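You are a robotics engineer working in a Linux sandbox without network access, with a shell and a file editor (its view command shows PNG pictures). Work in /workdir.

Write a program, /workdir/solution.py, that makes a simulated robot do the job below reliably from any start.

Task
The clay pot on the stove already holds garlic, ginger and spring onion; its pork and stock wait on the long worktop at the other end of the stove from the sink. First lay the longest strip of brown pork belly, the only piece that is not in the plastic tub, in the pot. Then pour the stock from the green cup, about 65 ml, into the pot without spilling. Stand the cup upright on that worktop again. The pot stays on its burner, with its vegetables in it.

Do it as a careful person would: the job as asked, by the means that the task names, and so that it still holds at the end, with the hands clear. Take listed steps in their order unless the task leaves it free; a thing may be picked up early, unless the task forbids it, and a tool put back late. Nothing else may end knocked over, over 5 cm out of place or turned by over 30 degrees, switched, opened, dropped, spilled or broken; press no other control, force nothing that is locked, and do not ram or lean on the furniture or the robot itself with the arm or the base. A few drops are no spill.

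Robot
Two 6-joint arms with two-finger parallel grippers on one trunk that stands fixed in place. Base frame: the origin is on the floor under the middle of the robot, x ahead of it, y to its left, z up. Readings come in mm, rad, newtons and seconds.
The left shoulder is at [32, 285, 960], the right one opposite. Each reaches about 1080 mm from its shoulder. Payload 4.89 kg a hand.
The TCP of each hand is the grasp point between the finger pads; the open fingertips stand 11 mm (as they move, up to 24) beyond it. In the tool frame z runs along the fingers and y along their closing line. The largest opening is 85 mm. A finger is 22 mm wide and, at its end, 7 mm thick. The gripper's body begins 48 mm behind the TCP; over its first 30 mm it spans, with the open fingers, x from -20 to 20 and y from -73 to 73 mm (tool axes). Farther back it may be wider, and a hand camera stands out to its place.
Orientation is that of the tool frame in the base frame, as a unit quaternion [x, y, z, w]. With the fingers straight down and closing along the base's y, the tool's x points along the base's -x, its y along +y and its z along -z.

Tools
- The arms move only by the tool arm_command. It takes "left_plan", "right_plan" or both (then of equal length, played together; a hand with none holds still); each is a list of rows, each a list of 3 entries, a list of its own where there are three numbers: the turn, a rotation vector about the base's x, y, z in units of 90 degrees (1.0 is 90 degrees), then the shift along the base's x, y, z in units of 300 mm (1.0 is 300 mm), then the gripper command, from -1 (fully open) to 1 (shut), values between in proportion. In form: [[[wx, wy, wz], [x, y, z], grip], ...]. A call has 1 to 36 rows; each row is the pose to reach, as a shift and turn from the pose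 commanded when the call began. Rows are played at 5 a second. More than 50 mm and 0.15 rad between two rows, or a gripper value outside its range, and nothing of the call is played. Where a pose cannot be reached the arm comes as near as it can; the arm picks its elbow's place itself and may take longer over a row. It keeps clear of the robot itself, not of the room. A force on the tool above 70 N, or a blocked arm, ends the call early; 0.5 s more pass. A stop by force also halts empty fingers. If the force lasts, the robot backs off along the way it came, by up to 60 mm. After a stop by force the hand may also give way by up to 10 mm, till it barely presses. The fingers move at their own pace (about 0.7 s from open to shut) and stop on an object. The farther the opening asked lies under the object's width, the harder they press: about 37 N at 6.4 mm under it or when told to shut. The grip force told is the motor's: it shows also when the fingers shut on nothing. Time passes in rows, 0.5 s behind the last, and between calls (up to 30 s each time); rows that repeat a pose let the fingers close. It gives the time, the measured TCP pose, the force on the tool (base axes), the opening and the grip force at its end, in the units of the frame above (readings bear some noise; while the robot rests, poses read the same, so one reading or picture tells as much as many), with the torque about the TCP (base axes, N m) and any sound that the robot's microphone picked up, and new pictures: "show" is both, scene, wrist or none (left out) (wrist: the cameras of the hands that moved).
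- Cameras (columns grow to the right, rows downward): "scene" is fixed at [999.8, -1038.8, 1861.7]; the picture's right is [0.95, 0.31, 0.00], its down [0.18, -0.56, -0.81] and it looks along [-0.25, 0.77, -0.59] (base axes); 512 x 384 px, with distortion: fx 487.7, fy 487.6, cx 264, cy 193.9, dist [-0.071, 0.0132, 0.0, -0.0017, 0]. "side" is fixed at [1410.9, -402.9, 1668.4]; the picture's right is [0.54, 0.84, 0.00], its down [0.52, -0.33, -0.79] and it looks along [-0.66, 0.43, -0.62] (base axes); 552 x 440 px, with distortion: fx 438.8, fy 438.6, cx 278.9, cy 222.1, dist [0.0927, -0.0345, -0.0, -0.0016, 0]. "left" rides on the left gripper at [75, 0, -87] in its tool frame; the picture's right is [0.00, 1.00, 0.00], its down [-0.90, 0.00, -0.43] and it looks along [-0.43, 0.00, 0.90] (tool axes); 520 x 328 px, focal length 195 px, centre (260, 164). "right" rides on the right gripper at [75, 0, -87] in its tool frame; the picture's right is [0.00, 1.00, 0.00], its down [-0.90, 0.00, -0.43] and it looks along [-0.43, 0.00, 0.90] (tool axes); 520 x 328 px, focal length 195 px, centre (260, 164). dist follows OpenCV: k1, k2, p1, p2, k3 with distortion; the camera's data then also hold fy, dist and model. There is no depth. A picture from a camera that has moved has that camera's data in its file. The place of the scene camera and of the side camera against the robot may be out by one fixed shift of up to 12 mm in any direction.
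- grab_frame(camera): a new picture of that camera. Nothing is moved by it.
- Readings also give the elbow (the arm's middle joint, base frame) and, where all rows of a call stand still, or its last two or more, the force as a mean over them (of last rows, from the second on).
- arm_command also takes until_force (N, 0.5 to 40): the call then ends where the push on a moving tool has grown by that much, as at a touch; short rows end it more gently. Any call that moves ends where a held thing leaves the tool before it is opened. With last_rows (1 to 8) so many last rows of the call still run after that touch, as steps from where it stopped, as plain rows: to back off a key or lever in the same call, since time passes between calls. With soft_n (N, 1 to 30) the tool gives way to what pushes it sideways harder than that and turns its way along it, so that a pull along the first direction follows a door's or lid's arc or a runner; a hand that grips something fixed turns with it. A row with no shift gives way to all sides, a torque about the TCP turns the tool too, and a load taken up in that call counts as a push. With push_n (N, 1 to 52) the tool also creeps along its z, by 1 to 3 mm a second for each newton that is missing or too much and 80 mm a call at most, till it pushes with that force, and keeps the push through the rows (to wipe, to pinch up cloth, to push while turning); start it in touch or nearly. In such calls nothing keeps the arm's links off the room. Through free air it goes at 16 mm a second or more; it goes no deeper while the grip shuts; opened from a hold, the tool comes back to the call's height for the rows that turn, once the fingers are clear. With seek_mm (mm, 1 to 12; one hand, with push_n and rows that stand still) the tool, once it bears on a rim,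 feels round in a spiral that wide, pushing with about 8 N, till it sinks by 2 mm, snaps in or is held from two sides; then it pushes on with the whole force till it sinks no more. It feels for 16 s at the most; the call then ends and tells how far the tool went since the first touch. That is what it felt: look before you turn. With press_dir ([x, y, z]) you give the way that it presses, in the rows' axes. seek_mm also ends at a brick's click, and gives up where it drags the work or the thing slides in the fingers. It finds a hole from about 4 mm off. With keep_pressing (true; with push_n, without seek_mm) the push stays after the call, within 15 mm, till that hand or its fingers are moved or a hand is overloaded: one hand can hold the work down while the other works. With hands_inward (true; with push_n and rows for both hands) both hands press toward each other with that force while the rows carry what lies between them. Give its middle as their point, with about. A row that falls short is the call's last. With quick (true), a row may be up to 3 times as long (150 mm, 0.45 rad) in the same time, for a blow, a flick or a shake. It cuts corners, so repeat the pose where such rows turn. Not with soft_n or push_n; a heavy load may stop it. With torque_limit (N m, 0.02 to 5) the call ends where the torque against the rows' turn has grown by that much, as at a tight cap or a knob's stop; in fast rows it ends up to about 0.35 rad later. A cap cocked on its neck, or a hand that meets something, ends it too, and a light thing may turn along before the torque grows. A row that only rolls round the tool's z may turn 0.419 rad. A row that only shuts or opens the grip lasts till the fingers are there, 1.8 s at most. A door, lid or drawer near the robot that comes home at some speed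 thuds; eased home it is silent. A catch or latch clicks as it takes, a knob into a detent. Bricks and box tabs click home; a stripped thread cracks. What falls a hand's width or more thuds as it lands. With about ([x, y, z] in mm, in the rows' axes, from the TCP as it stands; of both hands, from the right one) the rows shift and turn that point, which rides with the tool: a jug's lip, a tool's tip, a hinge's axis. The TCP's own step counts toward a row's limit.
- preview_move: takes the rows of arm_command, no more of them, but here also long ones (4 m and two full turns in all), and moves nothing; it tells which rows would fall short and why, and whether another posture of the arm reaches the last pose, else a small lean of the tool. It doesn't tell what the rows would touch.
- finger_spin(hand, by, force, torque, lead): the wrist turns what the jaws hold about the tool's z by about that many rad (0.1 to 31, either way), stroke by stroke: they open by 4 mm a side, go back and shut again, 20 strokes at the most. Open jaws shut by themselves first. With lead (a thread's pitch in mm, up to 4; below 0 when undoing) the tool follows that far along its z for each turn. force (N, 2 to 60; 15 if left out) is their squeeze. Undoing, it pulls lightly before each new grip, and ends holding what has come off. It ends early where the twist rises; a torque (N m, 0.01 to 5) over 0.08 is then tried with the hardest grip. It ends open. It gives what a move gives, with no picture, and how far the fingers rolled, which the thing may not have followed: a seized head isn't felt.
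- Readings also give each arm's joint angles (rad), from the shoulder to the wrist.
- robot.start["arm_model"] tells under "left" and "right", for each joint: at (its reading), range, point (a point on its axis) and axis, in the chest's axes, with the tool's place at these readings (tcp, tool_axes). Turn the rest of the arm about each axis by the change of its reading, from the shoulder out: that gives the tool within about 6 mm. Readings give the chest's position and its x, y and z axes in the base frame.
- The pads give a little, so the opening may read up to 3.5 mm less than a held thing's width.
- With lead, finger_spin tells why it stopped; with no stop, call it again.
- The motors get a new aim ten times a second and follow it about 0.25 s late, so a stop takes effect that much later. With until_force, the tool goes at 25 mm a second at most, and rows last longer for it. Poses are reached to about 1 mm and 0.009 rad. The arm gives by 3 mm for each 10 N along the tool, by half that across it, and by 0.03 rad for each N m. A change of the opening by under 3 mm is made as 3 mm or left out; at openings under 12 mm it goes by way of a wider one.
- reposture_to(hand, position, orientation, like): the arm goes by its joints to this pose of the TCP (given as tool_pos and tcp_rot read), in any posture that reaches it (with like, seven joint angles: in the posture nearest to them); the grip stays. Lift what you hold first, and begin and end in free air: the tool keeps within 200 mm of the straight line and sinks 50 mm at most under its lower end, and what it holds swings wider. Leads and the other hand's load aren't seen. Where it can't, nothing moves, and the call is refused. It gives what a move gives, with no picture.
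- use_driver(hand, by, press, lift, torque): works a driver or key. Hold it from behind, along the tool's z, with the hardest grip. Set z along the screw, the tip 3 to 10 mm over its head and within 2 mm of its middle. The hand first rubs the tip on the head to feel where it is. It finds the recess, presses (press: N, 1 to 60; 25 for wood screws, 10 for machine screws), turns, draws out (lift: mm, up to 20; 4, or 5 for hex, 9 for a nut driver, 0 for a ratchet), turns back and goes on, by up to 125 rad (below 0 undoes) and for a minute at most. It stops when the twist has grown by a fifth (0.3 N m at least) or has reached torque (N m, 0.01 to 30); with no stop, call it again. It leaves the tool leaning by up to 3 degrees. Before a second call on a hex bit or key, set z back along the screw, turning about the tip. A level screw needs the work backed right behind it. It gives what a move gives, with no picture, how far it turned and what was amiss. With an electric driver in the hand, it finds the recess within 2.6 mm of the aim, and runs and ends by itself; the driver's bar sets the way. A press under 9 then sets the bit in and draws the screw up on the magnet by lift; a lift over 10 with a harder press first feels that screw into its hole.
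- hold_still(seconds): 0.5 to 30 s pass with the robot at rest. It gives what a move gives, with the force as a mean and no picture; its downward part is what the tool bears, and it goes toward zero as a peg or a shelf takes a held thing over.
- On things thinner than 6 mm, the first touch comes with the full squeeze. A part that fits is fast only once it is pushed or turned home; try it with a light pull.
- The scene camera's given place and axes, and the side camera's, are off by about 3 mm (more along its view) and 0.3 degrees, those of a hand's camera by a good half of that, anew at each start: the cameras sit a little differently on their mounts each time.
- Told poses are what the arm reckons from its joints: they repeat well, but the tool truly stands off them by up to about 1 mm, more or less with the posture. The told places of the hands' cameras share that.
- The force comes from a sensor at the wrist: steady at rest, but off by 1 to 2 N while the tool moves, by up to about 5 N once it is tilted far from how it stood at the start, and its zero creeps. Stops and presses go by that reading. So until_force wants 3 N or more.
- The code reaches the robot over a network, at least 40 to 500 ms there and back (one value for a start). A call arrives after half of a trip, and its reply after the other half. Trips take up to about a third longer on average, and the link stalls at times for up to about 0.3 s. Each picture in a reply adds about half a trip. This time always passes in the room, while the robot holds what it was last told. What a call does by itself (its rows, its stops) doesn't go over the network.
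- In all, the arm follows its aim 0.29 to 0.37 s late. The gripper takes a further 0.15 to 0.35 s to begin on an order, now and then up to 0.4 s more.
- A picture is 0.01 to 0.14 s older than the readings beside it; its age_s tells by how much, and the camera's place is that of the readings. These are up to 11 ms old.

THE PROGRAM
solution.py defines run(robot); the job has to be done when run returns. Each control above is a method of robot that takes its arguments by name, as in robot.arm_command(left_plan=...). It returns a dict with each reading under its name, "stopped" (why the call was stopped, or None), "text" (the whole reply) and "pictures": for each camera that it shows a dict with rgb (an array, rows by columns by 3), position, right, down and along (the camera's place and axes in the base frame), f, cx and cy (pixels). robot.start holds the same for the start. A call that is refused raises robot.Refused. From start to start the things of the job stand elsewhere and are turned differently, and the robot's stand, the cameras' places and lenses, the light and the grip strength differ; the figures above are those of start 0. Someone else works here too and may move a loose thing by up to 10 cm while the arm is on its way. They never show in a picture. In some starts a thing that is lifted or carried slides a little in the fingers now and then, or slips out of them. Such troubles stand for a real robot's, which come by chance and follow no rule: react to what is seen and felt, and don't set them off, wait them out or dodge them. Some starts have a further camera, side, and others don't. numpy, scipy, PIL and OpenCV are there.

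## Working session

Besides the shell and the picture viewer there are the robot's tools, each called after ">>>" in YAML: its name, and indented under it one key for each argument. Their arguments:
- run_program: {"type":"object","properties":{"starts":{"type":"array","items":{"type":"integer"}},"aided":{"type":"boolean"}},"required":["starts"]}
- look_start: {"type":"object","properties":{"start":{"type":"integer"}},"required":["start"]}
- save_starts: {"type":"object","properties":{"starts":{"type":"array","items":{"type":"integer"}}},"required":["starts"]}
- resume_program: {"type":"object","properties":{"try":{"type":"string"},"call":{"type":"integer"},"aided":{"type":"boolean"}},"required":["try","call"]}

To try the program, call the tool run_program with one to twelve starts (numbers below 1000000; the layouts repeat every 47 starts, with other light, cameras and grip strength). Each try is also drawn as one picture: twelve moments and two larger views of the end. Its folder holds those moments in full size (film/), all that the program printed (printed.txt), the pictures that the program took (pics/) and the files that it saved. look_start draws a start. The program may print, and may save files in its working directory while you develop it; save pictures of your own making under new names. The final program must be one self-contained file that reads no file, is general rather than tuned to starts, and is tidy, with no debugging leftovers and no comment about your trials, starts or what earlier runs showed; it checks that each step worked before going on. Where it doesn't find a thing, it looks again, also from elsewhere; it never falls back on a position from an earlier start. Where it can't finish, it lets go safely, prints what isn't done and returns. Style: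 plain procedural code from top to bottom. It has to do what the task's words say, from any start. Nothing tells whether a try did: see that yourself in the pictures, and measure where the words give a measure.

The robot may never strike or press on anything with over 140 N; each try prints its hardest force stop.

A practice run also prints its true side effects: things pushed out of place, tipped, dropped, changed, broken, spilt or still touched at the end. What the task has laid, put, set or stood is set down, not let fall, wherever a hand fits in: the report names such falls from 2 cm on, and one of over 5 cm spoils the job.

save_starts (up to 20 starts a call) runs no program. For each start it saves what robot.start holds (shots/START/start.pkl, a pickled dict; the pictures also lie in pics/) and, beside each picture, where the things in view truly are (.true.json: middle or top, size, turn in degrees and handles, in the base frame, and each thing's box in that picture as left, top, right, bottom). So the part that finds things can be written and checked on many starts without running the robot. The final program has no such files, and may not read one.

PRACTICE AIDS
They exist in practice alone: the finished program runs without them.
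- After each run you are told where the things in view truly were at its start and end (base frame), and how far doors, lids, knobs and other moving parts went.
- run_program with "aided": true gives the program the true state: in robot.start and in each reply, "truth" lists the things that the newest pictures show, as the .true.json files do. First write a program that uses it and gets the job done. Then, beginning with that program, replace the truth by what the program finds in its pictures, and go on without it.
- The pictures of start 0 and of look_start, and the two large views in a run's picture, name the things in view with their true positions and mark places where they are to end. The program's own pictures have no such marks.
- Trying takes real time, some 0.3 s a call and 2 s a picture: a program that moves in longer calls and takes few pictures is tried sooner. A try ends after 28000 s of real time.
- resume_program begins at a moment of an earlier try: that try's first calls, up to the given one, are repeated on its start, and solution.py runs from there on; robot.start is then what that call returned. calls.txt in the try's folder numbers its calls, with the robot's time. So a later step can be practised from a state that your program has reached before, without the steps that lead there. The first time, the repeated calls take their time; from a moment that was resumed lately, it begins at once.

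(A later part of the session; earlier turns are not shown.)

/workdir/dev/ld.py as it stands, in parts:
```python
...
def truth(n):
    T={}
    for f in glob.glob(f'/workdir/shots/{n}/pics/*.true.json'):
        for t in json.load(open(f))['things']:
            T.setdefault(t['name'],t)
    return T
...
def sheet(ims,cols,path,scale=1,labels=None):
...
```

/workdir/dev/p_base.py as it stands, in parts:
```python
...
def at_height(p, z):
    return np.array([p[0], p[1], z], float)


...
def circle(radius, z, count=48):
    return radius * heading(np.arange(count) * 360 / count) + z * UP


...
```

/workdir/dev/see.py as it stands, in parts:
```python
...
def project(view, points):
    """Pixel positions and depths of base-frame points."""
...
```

View /tmp/a.png

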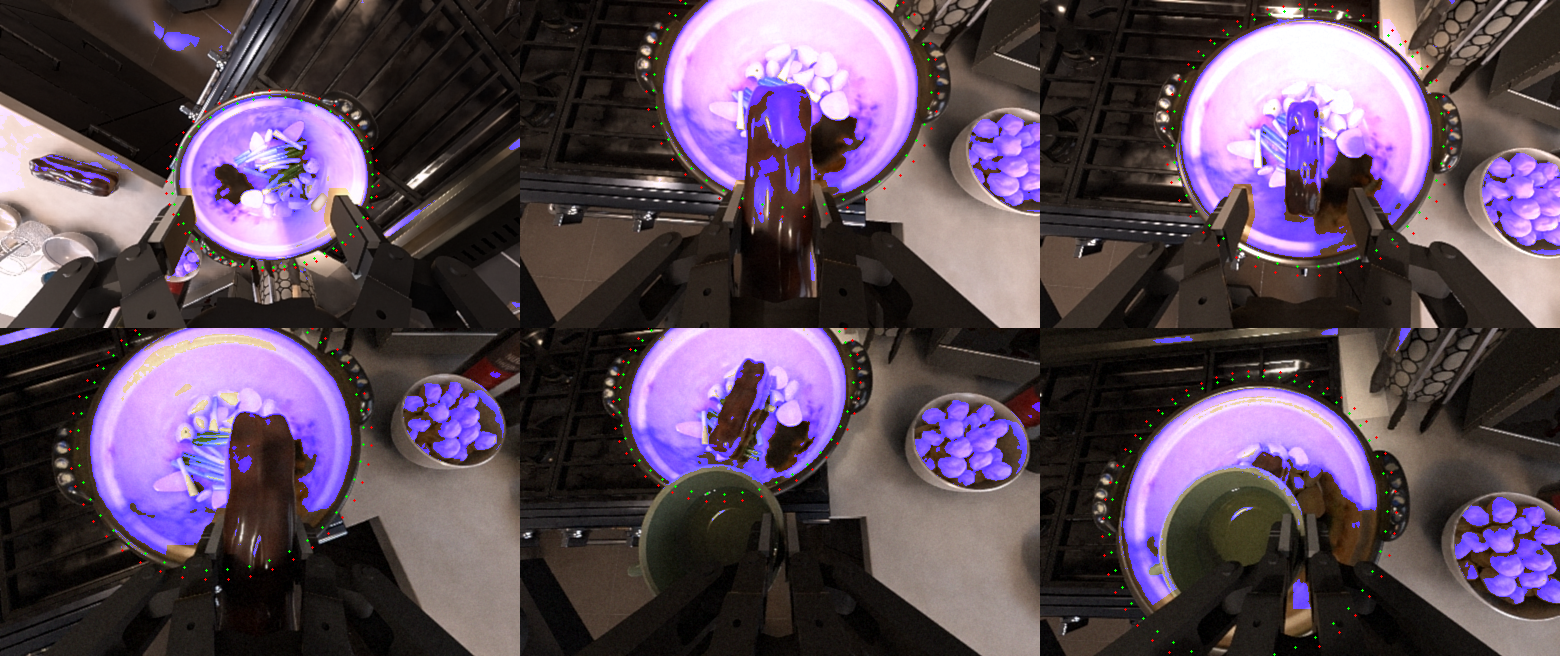

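```bash
cd /workdir; ls; ls dev runs; cat dev/p_base.py; cat dev/p_see.py
```

```text
dev
pics
runs
shots
solution.py
start0
dev:
aided1.py
core.py
geo.py
inhand.py
kin.py
ld.py
p_base.py
p_see.py
see.py
t1.py
t2.py
t3.py
t4.py
t5.py
t6.py

runs:
004_start0
005_start0
006_start1
007_start1
007_start2
007_start3
007_start4
007_start5
007_start6
"""Lay the pork strip in the clay pot, pour the stock after it and stand the cup back on the worktop.

The right arm does the work, leaning outward for reach, with its camera above the fingers.
The cup is wider than the jaws, so it is pinched by its wall. Lengths are mm, angles degrees.
"""
import itertools

import cv2
import numpy as np
from scipy.optimize import minimize
from scipy.spatial.transform import Rotation

# Measures of the kitchen and of the things in it.
TOP_Z = 910.0
PORK_SIZE = np.array([150.0, 42.0, 48.0])
CUP_RADIUS, CUP_HEIGHT, CUP_FLARE = 46.5, 51.0, 5.0
CUP_PROFILE = [(46.5, 0), (46, -11), (45, -21), (42.5, -31), (38, -41), (31, -49)]
HANDLE_REACH = 71.0
POT_RADIUS, POT_MOUTH, POT_RIM_Z, POT_FLOOR_Z = 155.0, 147.0, 1047.0, 950.0
POT_PROFILE = [(0, 950), (95, 955), (115, 973), (135, 1016), (148, 1030), (150, 1047)]

UP = np.array([0.0, 0.0, 1.0])


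class Unfinished(Exception):
    """The job cannot go on; the text says why."""


# ---------------------------------------------------------------- geometry

def turn(axis, angle):
    return Rotation.from_rotvec(np.multiply.outer(np.radians(angle), axis)).as_matrix()


def yaw(angle):
    return turn(UP, angle)


def heading(angle):
    return yaw(angle)[..., 0]


def bearing(v):
    return np.degrees(np.arctan2(v[1], v[0]))


def wrap(angle, period=360):
    return (angle + period / 2) % period - period / 2


def at_height(p, z):
    return np.array([p[0], p[1], z], float)


def gap(a, b):
    """Distance seen from above."""
    return np.linalg.norm(np.asarray(a)[..., :2] - np.asarray(b)[..., :2], axis=-1)


def circle(radius, z, count=48):
    return radius * heading(np.arange(count) * 360 / count) + z * UP


def corners(xs, ys, zs):
    return np.array(list(itertools.product(xs, ys, zs)), float)


def leaning(azimuth, lean):
    """Tool axes with the fingers leaning from straight down toward the azimuth, the camera on top."""
    return yaw(azimuth) @ turn([0, 1, 0], -lean) @ np.diag([1.0, -1.0, -1.0])


def hand_parts(opening):
    """Convex parts of a gripper in its tool frame: the two fingers with their links, and the palm."""
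    half, tip = opening / 2, 24 - 13 * (opening / 85) ** 2
    finger = corners((-11, 11), (half, half + 8), (tip - 38, tip))
    inner = np.vstack([corners((-20, 20), (half + 2, half + 19), (tip - 46,)), corners((-20, 20), (5, 22), (-78,))])
    outer = np.vstack([corners((-14, 14), (half + 4, half + 30), (tip - 50,)), corners((-14, 14), (30, 73), (-78,))])
    side = [finger, inner, outer]
    return side + [part * [1, -1, 1] for part in side] + [corners((-22, 22), (-38, 38), (-78, -53))]


# ---------------------------------------------------------------- seeing

def project(view, points):
    """Pixel positions and depths of base-frame points."""
    q = (points - view["position"]) @ np.array([view["right"], view["down"], view["along"]]).T
    depth = q[..., 2]
    x, y = q[..., 0] / np.maximum(depth, 1), q[..., 1] / np.maximum(depth, 1)
    k1, k2, p1, p2, k3 = view.get("dist", np.zeros(5))
    r2 = np.minimum(x * x + y * y, 1.0)
    gain = 1 + r2 * (k1 + r2 * (k2 + r2 * k3))
    u = x * gain + 2 * p1 * x * y + p2 * (r2 + 2 * x * x)
    v = y * gain + 2 * p2 * x * y + p1 * (r2 + 2 * y * y)
    return np.stack([view["cx"] + view["f"] * u, view["cy"] + view.get("fy", view["f"]) * v], -1), depth


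def silhouette(view, points, shape):
    """Mask of the convex hull of the points in the picture, with soft edges."""
    mask = np.zeros(shape, np.uint8)
    hull = cv2.convexHull(np.clip(project(view, points)[0], -2000, 2000).astype(np.float32))
    cv2.fillConvexPoly(mask, np.round(hull * 16).astype(np.int32), 255, cv2.LINE_AA, 4)
    return mask.astype(np.float32) / 255


def white_of(rgb):
    """Colour of the bright, nearly grey pixels: the worktop under this camera's cast and exposure."""
    pixels = rgb.reshape(-1, 3).astype(float) + 6
    grey = pixels[(pixels.max(1) < 1.4 * pixels.min(1)) & (pixels.max(1) < 258)]
    return np.median(grey[grey[:, 1] > 0.7 * np.percentile(grey[:, 1], 97)], axis=0)


def make_view(reply, camera, white=None):
    """A picture with its camera's data and, per pixel, how much it looks like each thing (-1 to 1)."""
    view = dict(reply["pictures"][camera])
    rgb = cv2.GaussianBlur(view["rgb"].astype(np.float32), (0, 0), 0.8) + 6
    own = white_of(view["rgb"])
    view["white"] = own if white is None else white
    clipped = np.clip((rgb.max(2) - 245) / 14, 0, 1)
    red = np.log(rgb[..., 0] / rgb[..., 1]) - np.log(view["white"][0] / view["white"][1]) * (1 - clipped)
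    yellow = np.log(rgb[..., 1] / rgb[..., 2]) - np.log(view["white"][1] / view["white"][2]) * (1 - clipped)
    light = rgb[..., 1] / own[1]
    seen = np.ones(light.shape, np.float32)
    if camera in ("left", "right"):
        place, axes = tool_pose(reply, camera)
        for part in hand_parts(reply[camera + "_grip_width"]):
            seen *= 1 - silhouette(view, place + part @ axes.T, seen.shape)
        seen = cv2.erode(seen, np.ones((5, 5), np.uint8))

    def all_of(*margins):
        return np.clip(np.minimum.reduce(margins), -1, 1).astype(np.float32) * seen

    grain = cv2.GaussianBlur(np.log(light).astype(np.float32), (0, 0), 1.0)
    slope = np.hypot(*np.gradient(grain))
    view["seen"] = seen
    view["brown"] = all_of((red + 0.25 * np.clip(0.4 - light, 0, 1) - 0.17) / 0.08, (0.8 - light) / 0.15)
    view["green"] = all_of((-red - 0.06 + 0.25 * np.clip(yellow, 0, 0.3)) / 0.04, (yellow + 0.02) / 0.04, (0.7 + red) / 0.1)
    view["clay"] = all_of((rgb[..., 0] / np.percentile(rgb[..., 0], 99) - 0.4) / 0.12,
                          (red + yellow + 0.25 * clipped - 0.25) / 0.1)
    view["pale"] = all_of((light - 0.45) / 0.1, (0.2 - abs(red)) / 0.05, (0.22 - abs(yellow)) / 0.05)
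    view["bare"] = all_of(view["pale"], (0.035 - slope) / 0.01)
    return view


def from_above(view, layer, centre, half, step):
    """A layer of the view laid onto the level plane through the centre; also the cells' places."""
    ticks = np.arange(-half, half + step / 2, step)
    cells = centre + np.stack(np.meshgrid(ticks, ticks, [0.0], indexing="ij"), -1)[:, :, 0]
    pixels, depth = project(view, cells)
    pixels[depth < 20] = -10
    return cv2.remap(view[layer], pixels.astype(np.float32), None, cv2.INTER_LINEAR), cells


def stencil(step, half, test):
    """Averaging kernel over the cells (x, y) that pass the test."""
    ticks = np.arange(-(half // step), half // step + 1) * step
    mask = test(*np.meshgrid(ticks, ticks, indexing="ij")).astype(np.float32)
    return mask / mask.sum()


def ring(step, inner, outer):
    return stencil(step, outer, lambda x, y: (np.hypot(x, y) >= inner) & (np.hypot(x, y) <= outer))


def mean_under(grid, kernel):
    return cv2.filter2D(grid, -1, kernel, borderType=cv2.BORDER_CONSTANT)


def fit_outline(view, layer, shape_at, steps):
    """Parameters, about zero, for which the silhouette of shape_at(parameters) best covers the layer."""
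    def misfit(x):
        return -float((silhouette(view, shape_at(x), view[layer].shape) * view[layer]).sum())

    x = np.zeros(len(steps))
    for scale in (1.0, 0.3):
        simplex = x + np.vstack([np.zeros(len(steps)), np.diag(steps) * scale])
        x = minimize(misfit, x, method="Nelder-Mead",
                     options={"initial_simplex": simplex, "xatol": 0.15, "fatol": 2, "maxfev": 200}).x
    return x


def agreement(view, layer, shape, margin=12):
    """Share of the shape in sight, and the share of the layer's colour inside it and in a band around it."""
    inside = silhouette(view, shape, view[layer].shape)
    wider = np.vstack([shape + offset for offset in circle(margin, 0, 8)])
    band = (silhouette(view, wider, inside.shape) - inside).clip(0, 1) * view["seen"]
    area = cv2.contourArea(cv2.convexHull(project(view, shape)[0].astype(np.float32)))
    inside = inside * view["seen"]
    hits = view[layer] > 0
    return inside.sum() / max(area, 1), inside[hits].sum() / (inside.sum() + 1), band[hits].sum() / (band.sum() + 1)


def pork_shape(place, angle):
    length, width, height = PORK_SIZE / 2
    outline = np.vstack([corners((-length + 8, length - 8), (-width, width), (-height + 3, height - 4)),
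                         corners((-length, length), (-width + 8, width - 8), (-height + 3, height - 4))])
    return place + outline @ yaw(angle).T


def find_pork(view, near, radius, z=TOP_Z + PORK_SIZE[2] / 2, ground="pale"):
    """Middle and direction of a brown strip of the right size that lies by itself on that ground."""
    step = 4
    brown, cells = from_above(view, "brown", at_height(near, z + 10), radius + 120, step)
    around, _ = from_above(view, ground, at_height(near, z + 10), radius + 120, step)
    best = (0.0, None, None)
    for angle in range(0, 180, 10):
        def box(x, y, length, width):
            c, s = heading(angle)[:2]
            return (abs(x * c + y * s) <= length) & (abs(y * c - x * s) <= width)

        core = mean_under(brown, stencil(step, 76, lambda x, y: box(x, y, 72, 18)))
        border = stencil(step, 120, lambda x, y: box(x, y, 102, 52) & ~box(x, y, 88, 36))
        score = np.minimum(core + 0.15, mean_under(around, border) + 0.45) + 0.3 * core
        score[gap(cells, near) > radius] = -1
        if score.max() > best[0]:
            best = (score.max(), cells.reshape(-1, 3)[score.argmax()], angle)
    if best[0] < 0.4:
        return None
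    place, angle = at_height(best[1], z), best[2]
    x = fit_outline(view, "brown", lambda x: pork_shape(place + [x[0], x[1], 0], angle + x[2]), [5, 5, 5])
    place, angle = place + [x[0], x[1], 0], angle + x[2]
    in_sight, inside, outside = agreement(view, "brown", pork_shape(place, angle))
    return (place, angle) if in_sight > 0.7 and inside > 0.65 and outside < 0.35 else None


def cup_shape(rim, axes=np.eye(3)):
    return rim + np.vstack([circle(radius, z) for radius, z in CUP_PROFILE]) @ axes.T


def find_cup(view, near, radius):
    """Middle of the rim of a green cup of the right size that stands on the worktop."""
    step = 3
    green, cells = from_above(view, "green", at_height(near, TOP_Z + CUP_HEIGHT - 10), radius + 80, step)
    score = mean_under(green, ring(step, 0, 44)) - mean_under(green, ring(step, 58, 75))
    score[gap(cells, near) > radius] = -1
    if score.max() < 0.9:
        return None
    rim = at_height(cells.reshape(-1, 3)[score.argmax()], TOP_Z + CUP_HEIGHT)
    x = fit_outline(view, "green", lambda x: cup_shape(rim + [x[0], x[1], 0]), [4, 4])
    rim = rim + [x[0], x[1], 0]
    in_sight, inside, outside = agreement(view, "green", cup_shape(rim))
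    return rim if in_sight > 0.7 and inside > 0.7 and outside < 0.4 else None


def find_handle(view, rim):
    """Direction of the cup's handle: a narrow green ridge that stands out from the cup's outline."""
    beside = view["seen"] * (1 - silhouette(view, cup_shape(rim), view["seen"].shape))
    loop = np.array([[r, 0, z] for r, z in ((52, -12), (57, -12), (62, -13), (66, -18), (67, -24), (65, -30), (60, -35), (54, -37))])
    angles = np.arange(0, 360, 2)
    pixels = project(view, rim + np.einsum("aij,pj->api", yaw(angles), loop))[0].astype(np.float32)
    green = cv2.remap((view["green"] + 1) / 2 * beside, pixels, None, cv2.INTER_LINEAR)
    ridge = (green - np.maximum(np.roll(green, 7, 0), np.roll(green, -7, 0))).clip(0, 1).sum(1)
    ridge = ridge + np.roll(ridge, 1) + np.roll(ridge, -1)
    return angles[ridge.argmax()] if ridge.max() > 2.5 else None


def find_pot(view, near, radius):
    """Middle of the rim of the pot: a wide disc of pale clay with a dark edge."""
    step = 5
    clay, cells = from_above(view, "clay", at_height(near, POT_RIM_Z), radius + 190, step)
    score = mean_under(clay, ring(step, 100, POT_MOUTH)) - mean_under(clay, ring(step, POT_RADIUS, 185))
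    score[gap(cells, near) > radius] = -1
    if score.max() < 0.7:
        return None
    rim = cells.reshape(-1, 3)[score.argmax()]
    x = fit_outline(view, "clay", lambda x: rim + circle(POT_MOUTH, 0) + [x[0], x[1], 0], [5, 5])
    rim = rim + [x[0], x[1], 0]
    in_sight, inside, outside = agreement(view, "clay", rim + circle(POT_MOUTH, 0), 25)
    return rim if in_sight > 0.5 and inside > 0.5 and outside < 0.3 else None


def tool_pose(reply, hand="right"):
    return np.array(reply[hand + "_tool_pos"], float), Rotation.from_quat(reply[hand + "_tcp_rot"]).as_matrix()
```

```bash
cd /workdir; cat dev/core.py; cat dev/aided1.py; cat dev/ld.py; cat dev/t5.py; cat dev/t6.py
```

```text
import numpy as np, cv2, pickle
from scipy.spatial.transform import Rotation
UP=np.array([0.,0,1])
def turn(axis,deg): return Rotation.from_rotvec(np.multiply.outer(np.radians(deg),axis)).as_matrix()
def Rz(a): return turn(UP,a)
def Ry(a): return turn([0,1.,0],a)
def Rx(a): return turn([1.,0,0],a)
def lean(az,tilt): return Rz(az)@Ry(-tilt)@np.diag([1.,-1,-1])   # camera on top
def down(az,tilt=0): return Rz(az)@Ry(-tilt)@np.diag([-1.,1,-1])
def arm_geometry(start,hand):
    m=start['arm_model'][hand]; pt=np.array(m['point'])+start['chest position']; n=np.array(m['axis'][1]); tcp=np.array(m['tcp'])+start['chest position']
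    flat=lambda v: np.linalg.norm(v-n*(v@n))
    a=np.array(m['axis'][5]); z=np.array(m['tool_axes'][2])
    hand_len=(tcp-pt[5])@z; w=tcp-hand_len*z
    return dict(base=pt[0],upper=flat(pt[3]-pt[1]),fore=flat(pt[4]-pt[3]),side=(w-pt[0])@n,link=flat(w-pt[4]),hand=hand_len)
def posture(g,p,R):
    z=R[...,2]; w=p-g['hand']*z-g['base']
    q1=np.arctan2(w[...,1],w[...,0])-np.arcsin(g['side']/np.hypot(w[...,0],w[...,1]))
    n=np.stack([-np.sin(q1),np.cos(q1),0*q1],-1)
    a=np.cross(z,n); sine=np.linalg.norm(a,axis=-1); a=a/sine[...,None]
    w1=w-g['link']*a-g['side']*n
    spare=g['upper']+g['fore']-np.linalg.norm(w1,axis=-1)
    roll=np.arctan2((a*R[...,1]).sum(-1),-(a*R[...,0]).sum(-1))
    return spare,roll,sine,w1+g['base'],w+g['base']
def unit(a): return Rz(a)[...,0]
def azimuth(v): return np.degrees(np.arctan2(v[1],v[0]))
def wrap(a): return (a+180)%360-180
def ease(n): 
    s=np.arange(1,n+1)/n; return (1-np.cos(np.pi*s))/2
def pose(st,h='right'):
    r=st['last']; return np.array(r[h+'_tool_pos']),Rotation.from_quat(r[h+'_tcp_rot']).as_matrix()
def follow(st,P,Rs,h='right',opening=None,**kw):
    if opening is not None: st['grip'][h]=float(np.clip(1-2*opening/85,-1,1))
    p0,R0=st['cmd'][h]
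    rows=[[list(Rotation.from_matrix(R@R0.T).as_rotvec()/(np.pi/2)),list((p-p0)/300),st['grip'][h]] for p,R in zip(P,Rs)]
    r=st['robot'].arm_command(**{h+'_plan':rows},**kw); st['last']=r
    p,R=pose(st,h)
    if r['stopped'] or np.linalg.norm(p-P[-1])>4: st['cmd'][h]=(p,R); print('  stop',len(st['log']),(r['stopped'] or '')[28:90],(p-P[-1]).round(1))
    else: st['cmd'][h]=(P[-1],Rs[-1])
    st['log'].append(r)
    return r
def move(st,p,R,h='right',speed=200,rate=30,**kw):
    p0,R0=st['cmd'][h]; w=Rotation.from_matrix(R@R0.T).as_rotvec(); p=np.array(p,float)
    n=int(np.ceil(max(np.linalg.norm(p-p0)/speed,np.degrees(np.linalg.norm(w))/rate,.2)*5*np.pi/2))
    s=ease(n); P=p0+np.outer(s,p-p0); Rs=Rotation.from_rotvec(np.outer(s,w)).as_matrix()@R0
    for i in range(0,n,36): r=follow(st,P[i:i+36],Rs[i:i+36],h,**kw)
    return r
def creep(st,d,**kw):
    p0,R0=st['cmd']['right']; n=int(np.ceil(np.linalg.norm(d)/2))
    return follow(st,p0+np.outer(np.arange(1,n+1)/n,d),[R0]*n,until_force=3,**kw)
def grip(st,opening,n=2,**kw):
    p,R=st['cmd']['right']; return follow(st,[p]*n,[R]*n,opening=opening,**kw)
def swing(st,p,R):
    r=st['robot'].reposture_to(hand='right',position=list(p),orientation=list(Rotation.from_matrix(R).as_quat()),like=[.2,.3,0,1.2,1.9,1.57,float(posture(st['arm'],np.array(p,float),R)[1])])
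    st['last']=r; st['cmd']['right']=(np.array(p,float),R)
def ok(st,p,R,spare=8):
    s,roll,sine,_,_=posture(st['arm'],p,R); return (s>spare)&(abs(roll)<3.02)&(sine>.4)
def tell(st,m):
    r=st['last']; T={t['name']:t for t in r.get('truth',[])}
    if 0: print(m,r['time'],r['right_grip_width'],r['right_gripper_force'],r['right_wrist_force'],r['right_joint angles'][3::3],[(T[k]['centre'],T[k]['yaw'],T[k]['tilt']) for k in ('long pork belly strip','green cup') if k in T and (k[0]=='g')==('cup' in m)])
def run(robot):
    s=robot.start
    st=dict(robot=robot,last=s,grip=dict(left=-1,right=-1),arm=arm_geometry(s,'right'),log=[])
    st['cmd']={h:pose(st,h) for h in ('left','right')}
    try: job(st,s)
    finally: pickle.dump(st['log'],open('log.pkl','wb'))
def job(st,s):
    T={t['name']:t for t in s['truth']}
    base=st['arm']['base']
    pot=np.array(T['clay pot']['centre']); pot[2]=1047
    move(st,pot+[-230,230,230],down(-45),'left')
    pork=np.array(T['long pork belly strip']['centre']); yaw=T['long pork belly strip']['yaw']
    rad=azimuth(pork-base); az=rad+wrap(2*(yaw-rad))/2
    beta=37
    g=pork+[0,0,12]-8*unit(az)
    for d in (0,2,-2,4,-4,6,-6,8,-8,10,-10):
        if ok(st,g,lean(az+d,beta)) and ok(st,g+[0,0,100],lean(az+d,beta)): az+=d; break
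    R=lean(az,beta); sign=np.sign(posture(st['arm'],g,R)[1])
    swing(st,g+[0,0,200]-100*unit(rad),R)
    move(st,g+[0,0,70],R,opening=75,show='wrist'); tell(st,'above')
    move(st,g,R,speed=80,show='wrist')
    grip(st,0,show='wrist'); tell(st,'gripped')
    move(st,g+[0,0,30],R,speed=60,show='wrist'); tell(st,'lifted')
    prad=azimuth(pot-base); R=lean(prad-7+sign*12,beta)
    for back in range(8,60,2):
        p=pot-back*unit(prad); p[2]=990
        if ok(st,p,R) and ok(st,p+[0,0,20],R): break
    print('back',back)
    move(st,g+[0,0,170]-20*unit(rad),st['cmd']['right'][1])
    move(st,p+[0,0,125]-120*unit(prad),R,show='wrist'); tell(st,'near')
    move(st,p+[0,0,110]-40*unit(prad),R)
    move(st,p+[0,0,35]-5*unit(prad),R,speed=80,show='wrist'); tell(st,'over')
    creep(st,np.array([0,0,-55.]),show='wrist'); tell(st,'down')
    grip(st,65,show='wrist'); tell(st,'open')
    p,R=st['cmd']['right']; move(st,p+[0,0,130]-60*unit(prad),R,show='wrist'); tell(st,'out')
    # cup
    c=T['green cup']; cup=np.array(c['centre'])-12*unit(c['yaw'])+[0,.7,0]; cup[2]=961
    rad=azimuth(cup-base); side=-1; beta=38
    az=rad+2
    G=Rx(-side*5)@lean(0,beta); gp=np.array([9,side*42.,-16.])-24*G[:,2]
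    R=Rz(az)@G; g=cup+Rz(az)@gp
    swing(st,g-60*R[:,2]+[0,0,120]-120*unit(rad),R)
    move(st,g-60*R[:,2],R,opening=26,show='wrist'); tell(st,'cup above')
    move(st,g,R,speed=50,show='wrist')
    grip(st,0,show='wrist'); tell(st,'cup gripped')
    move(st,g+[0,0,15],R,speed=30,show='wrist'); tell(st,'cup lifted')
    move(st,g+[0,0,70]-15*unit(rad),R,speed=60,show='wrist'); tell(st,'cup lifted')
    move(st,g+[0,0,170]-170*unit(rad),R,speed=100,show='wrist'); tell(st,'cup back')
    l=unit(90.); ax=np.cross(UP,l)
    def pourpose(lip,y0,y1,th):
        th=np.asarray(th,float)
        Rc=Rz(np.interp(th,[15,100],[y0,y1]))@turn(ax,th); return lip+np.outer(np.interp(th,[0,50,100],[45,35,25]),UP)+Rc@(gp-46*l),Rc@G
    def search():
      for back in range(0,90,5):
        lip=pot-back*unit(prad)+20*unit(prad+90)
        for y1 in range(0,70,10):
          for y0 in range(-10,30,5):
            if ok(st,*pourpose(lip,prad+y0,prad+y1,np.arange(0,101,5))).all(): print('back',back,y0,y1); return lip,prad+y0,prad+y1
    plan=search()
    p,R=[x[0] for x in pourpose(*plan,[0])]
    move(st,p+[0,0,35]-180*unit(prad),R,speed=160,show='wrist')
    move(st,p+[0,0,30]-30*unit(prad),R,speed=130,show='wrist')
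    move(st,p,R,speed=60,show='wrist')
    for a,b,n in ((0,30,10),(30,65,20),(65,100,15),(100,100,8),(100,0,20)):
        follow(st,*pourpose(*plan,a+(b-a)*np.arange(1,n+1)/n),show='wrist')
    move(st,p+[0,0,30]-30*unit(prad),R,speed=100,show='wrist')
    move(st,p+[0,0,35]-180*unit(prad),R,show='wrist')
    spot=pork.copy(); spot[2]=961; az=azimuth(spot-base)+5
    R=Rz(az)@G; g=spot+Rz(az)@gp
    move(st,g+[0,0,170],R); move(st,g+[0,0,20],R,show='wrist'); tell(st,'cup over')
    creep(st,np.array([0,0,-35.]),show='wrist'); tell(st,'cup down')
    grip(st,26); p,R=st['cmd']['right']; move(st,p-60*R[:,2],R,speed=60); move(st,p-60*R[:,2]+[0,0,100],R,show='wrist'); tell(st,'cup end')
import pickle,json,glob,os,numpy as np
def start(n): return pickle.load(open(f'/workdir/shots/{n}/start.pkl','rb'))
def truth(n):
    T={}
    for f in glob.glob(f'/workdir/shots/{n}/pics/*.true.json'):
        for t in json.load(open(f))['things']:
            T.setdefault(t['name'],t)
    return T
import cv2
from PIL import Image
def sheet(ims,cols,path,scale=1,labels=None):
    ims=[cv2.resize(np.ascontiguousarray(i),None,fx=scale,fy=scale,interpolation=cv2.INTER_CUBIC if scale>1 else cv2.INTER_AREA) for i in ims]
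    h=max(i.shape[0] for i in ims); w=max(i.shape[1] for i in ims)
    rows=(len(ims)+cols-1)//cols
    S=np.zeros((rows*h,cols*w,3),np.uint8)
    for k,i in enumerate(ims):
        if i.ndim==2: i=np.dstack([i]*3)
        i=np.ascontiguousarray(i)
        if labels is not None: cv2.putText(i,str(labels[k]),(4,16),0,0.55,(255,255,0),2)
        S[k//cols*h:k//cols*h+i.shape[0],k%cols*w:k%cols*w+i.shape[1]]=i
    Image.fromarray(S).save(path)
from ld import *; from see import *
import time
L=pickle.load(open('../runs/006_start1/log.pkl','rb'))
ims=[]
for r in (start(41),L[1],L[4],L[12],L[15],L[11]):
    v=make_view(r,'right'); im=(255*(v['rgb']/255.)**.6).astype(np.uint8)
    cv2.drawContours(im,cv2.findContours((v['seen']<.5).astype(np.uint8),cv2.RETR_LIST,cv2.CHAIN_APPROX_NONE)[0],-1,(255,0,0),1); ims.append(im[150:])
sheet(ims,3,'/tmp/a.png',1)
near=np.array([650,-200,0.])
for cam in ('scene','side','right','left'):
    E={'pork':[],'cup':[],'pot':[]}; t0=time.time()
    for n in range(0,60):
        s=start(n); T=truth(n)
        if cam not in s['pictures']: continue
        v=make_view(s,cam)
        k=find_pot(v,np.array([650,0,0.]),650); E['pot'].append(gap(k,T['clay pot']['centre']) if k is not None else np.nan)
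        if cam=='left': continue
        p=find_pork(v,near,500); E['pork'].append(gap(p[0],T['long pork belly strip']['centre']) if p else np.nan)
        c=find_cup(v,near,500); t=T['green cup']; E['cup'].append(gap(c,t['centre']-12*heading(t['yaw'])) if c is not None else np.nan)
    for k,e in E.items():
        e=np.array(e)
        if len(e): print(cam,k,'missed',np.flatnonzero(np.isnan(e)) if np.isnan(e).sum()<15 else np.isnan(e).sum(),'median',np.nanmedian(e).round(1),'bad',[(int(i),int(e[i])) for i in np.flatnonzero(e>20)])
    print(time.time()-t0)
from ld import *; from see import *
L4=pickle.load(open('../runs/004_start0/log.pkl','rb')); L6=pickle.load(open('../runs/006_start1/log.pkl','rb')); L3=pickle.load(open('../runs/007_start3/log.pkl','rb'))
ims=[]
for r,c,k in ((L4[9],'left',[743,247]),(L6[6],'right',[813,318]),(L6[11],'right',[813,318]),(L3[6],'right',[778,283]),(L3[18],'right',[778,283]),(L3[19],'right',[778,283])):
    v=make_view(r,c); k=at_height(k,1047)
    x=fit_outline(v,'clay',lambda x:k+circle(147+x[0],0)+[x[1],x[2],0],[4,4,4]); p=find_pot(v,k,200)
    print(x.round(1),v['position'][2],None if p is None else (p-k).round(1))
    im=v['rgb'].copy(); im[...,2]=np.where(v['clay']>0,255,im[...,2])
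    for rr,col in ((147,(0,255,0)),(155,(255,0,0))):
        for u in project(v,k+circle(rr,0))[0]: cv2.circle(im,tuple(np.round(u).astype(int).tolist()),1,col,-1)
    ims.append(im)
sheet(ims,3,'/tmp/a.png')
```

```bash
cd /workdir; ls runs/007_start3 runs/007_start3/pics | head -80; cat runs/007_start3/calls.txt | cut -c1-200 | head -50
```

```text
runs/007_start3:
calls.txt
film
film.png
log.pkl
pics
printed.txt
solution.py

runs/007_start3/pics:
000_left.json
000_left.png
000_right.json
000_right.png
000_scene.json
000_scene.png
000_side.json
000_side.png
004_right.json
004_right.png
005_right.json
005_right.png
006_right.json
006_right.png
008_right.json
008_right.png
010_right.json
010_right.png
013_right.json
013_right.png
014_right.json
014_right.png
016_right.json
016_right.png
017_right.json
017_right.png
020_right.json
020_right.png
021_right.json
021_right.png
023_right.json
023_right.png
024_right.json
024_right.png
025_right.json
025_right.png
027_right.json
027_right.png
028_right.json
028_right.png
030_right.json
030_right.png
031_right.json
031_right.png
033_right.json
033_right.png
034_right.json
034_right.png
036_right.json
036_right.png
037_right.json
037_right.png
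039_right.json
039_right.png
041_right.json
041_right.png
042_right.json
042_right.png
045_right.json
045_right.png
046_right.json
046_right.png
050_right.json
050_right.png
1 4.1 s arm_command
2 8.4 s reposture_to
3 10.8 s arm_command
4 13.3 s arm_command
5 16.3 s arm_command
6 18.2 s arm_command
7 20.5 s arm_command
8 25.1 s arm_command
9 27.0 s arm_command
10 29.8 s arm_command
11 33.8 s arm_command
12 35.7 s arm_command
13 38.0 s arm_command
14 45.8 s reposture_to
15 48.2 s arm_command
16 51.3 s arm_command
17 53.4 s arm_command
18 55.3 s arm_command
19 58.0 s arm_command
20 62.1 s arm_command
21 67.2 s arm_command
22 70.3 s arm_command
23 72.6 s arm_command
24 75.8 s arm_command
25 80.9 s arm_command
26 85.0 s arm_command
27 87.7 s arm_command
28 92.8 s arm_command
29 94.7 s arm_command
30 97.0 s arm_command
31 101.2 s arm_command
32 103.4 s arm_command
33 106.8 s arm_command
34 108.7 s arm_command
35 111.3 s arm_command
36 113.1 s arm_command
```

View /workdir/runs/007_start3/film.png

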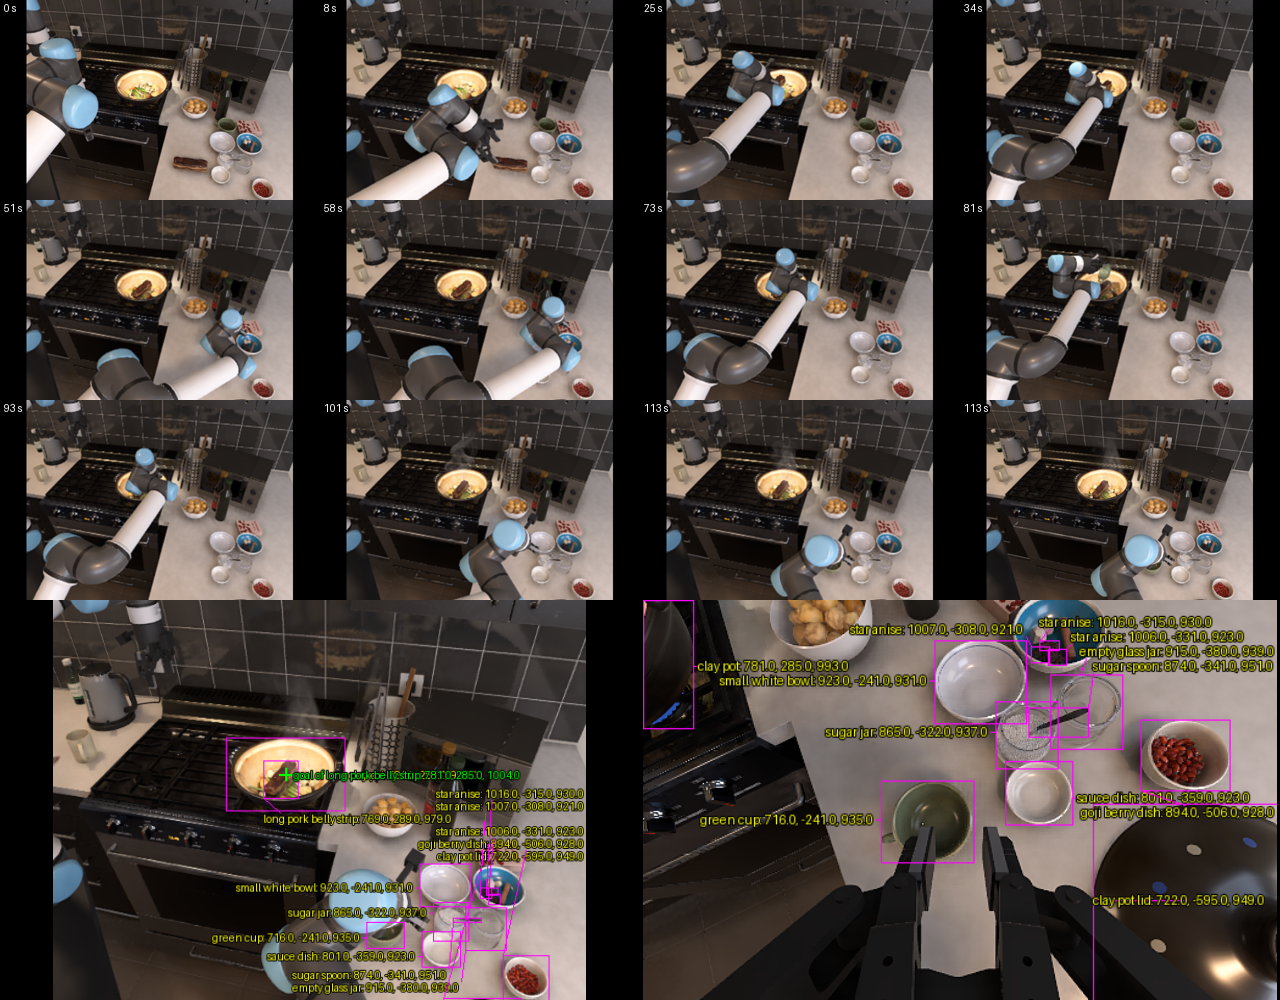

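```bash
cd /workdir/dev; cat > t7.py <<'E'
from ld import *; from see import *
import glob
ims=[]
for d in ['004_start0','006_start1','007_start3','007_start4','007_start5','007_start6']:
    L=pickle.load(open(f'../runs/{d}/log.pkl','rb')); n=int(d.split('start')[1]); k=at_height(truth(n)['clay pot']['centre'],1047)
    for i,r in enumerate(L):
        if 'right' in r['pictures'] and gap(r['right_tool_pos'],k)<200 and r['right_grip_width']>30:
            v=r['pictures']['right']; im=cv2.resize(v['rgb'],None,fx=1.2,fy=1.2)
            for rr,z,col in ((147,1035,(0,255,0)),(155,1047,(255,0,0))):
                for u in project(v,at_height(k,z)+circle(rr,0))[0]: cv2.circle(im,tuple(np.round((u+.5)*1.2-.5).astype(int).tolist()),1,col,-1)
            ims.append(im); print(d,i,np.round(r['right_tool_pos']-k))
sheet([ims[i] for i in (0,3,4,7,8,12)],2,'/tmp/a.png')
E
python t7.py; python - <<'E'
import sys; sys.path.insert(0,'/workdir/dev')
from ld import *
print(truth(0)['clay pot'])
E
```

```text
006_start1 6 [-108. -106.   68.]
006_start1 8 [-26. -26. -22.]
006_start1 9 [-26. -26. -46.]
006_start1 10 [-26. -26. -46.]
006_start1 11 [-69. -68.  83.]
007_start3 6 [-92. -89.  68.]
007_start3 8 [ -9.  -9. -22.]
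007_start3 9 [ -9.  -9. -47.]
007_start3 10 [ -9.  -9. -47.]
007_start3 11 [-52. -52.  83.]
007_start4 6 [-91. -90.  68.]
007_start4 8 [ -9.  -9. -22.]
007_start4 9 [ -9.  -9. -44.]
007_start4 10 [ -9.  -9. -44.]
007_start4 11 [-52. -51.  86.]
007_start5 6 [-115. -112.   67.]
007_start5 8 [-32. -32. -22.]
007_start5 9 [-32. -32. -49.]
007_start5 10 [-32. -32. -50.]
007_start5 11 [-76. -73.  80.]
007_start6 6 [-91. -89.  68.]
007_start6 8 [ -9.  -9. -22.]
007_start6 9 [ -9.  -9. -46.]
007_start6 10 [ -9.  -9. -46.]
007_start6 11 [-52. -51.  84.]
{'name': 'clay pot', 'centre': [743.0, 247.0, 993.0], 'size': [310.0, 350.0, 109.0], 'yaw': -135.0, 'tilt': 0, 'foot_top_z': [938.0, 1047.0], 'handles': [[860.0, 134.0, 1034.0], [639.0, 373.0, 1034.0]], 'box': [291, 159, 416, 248]}
```

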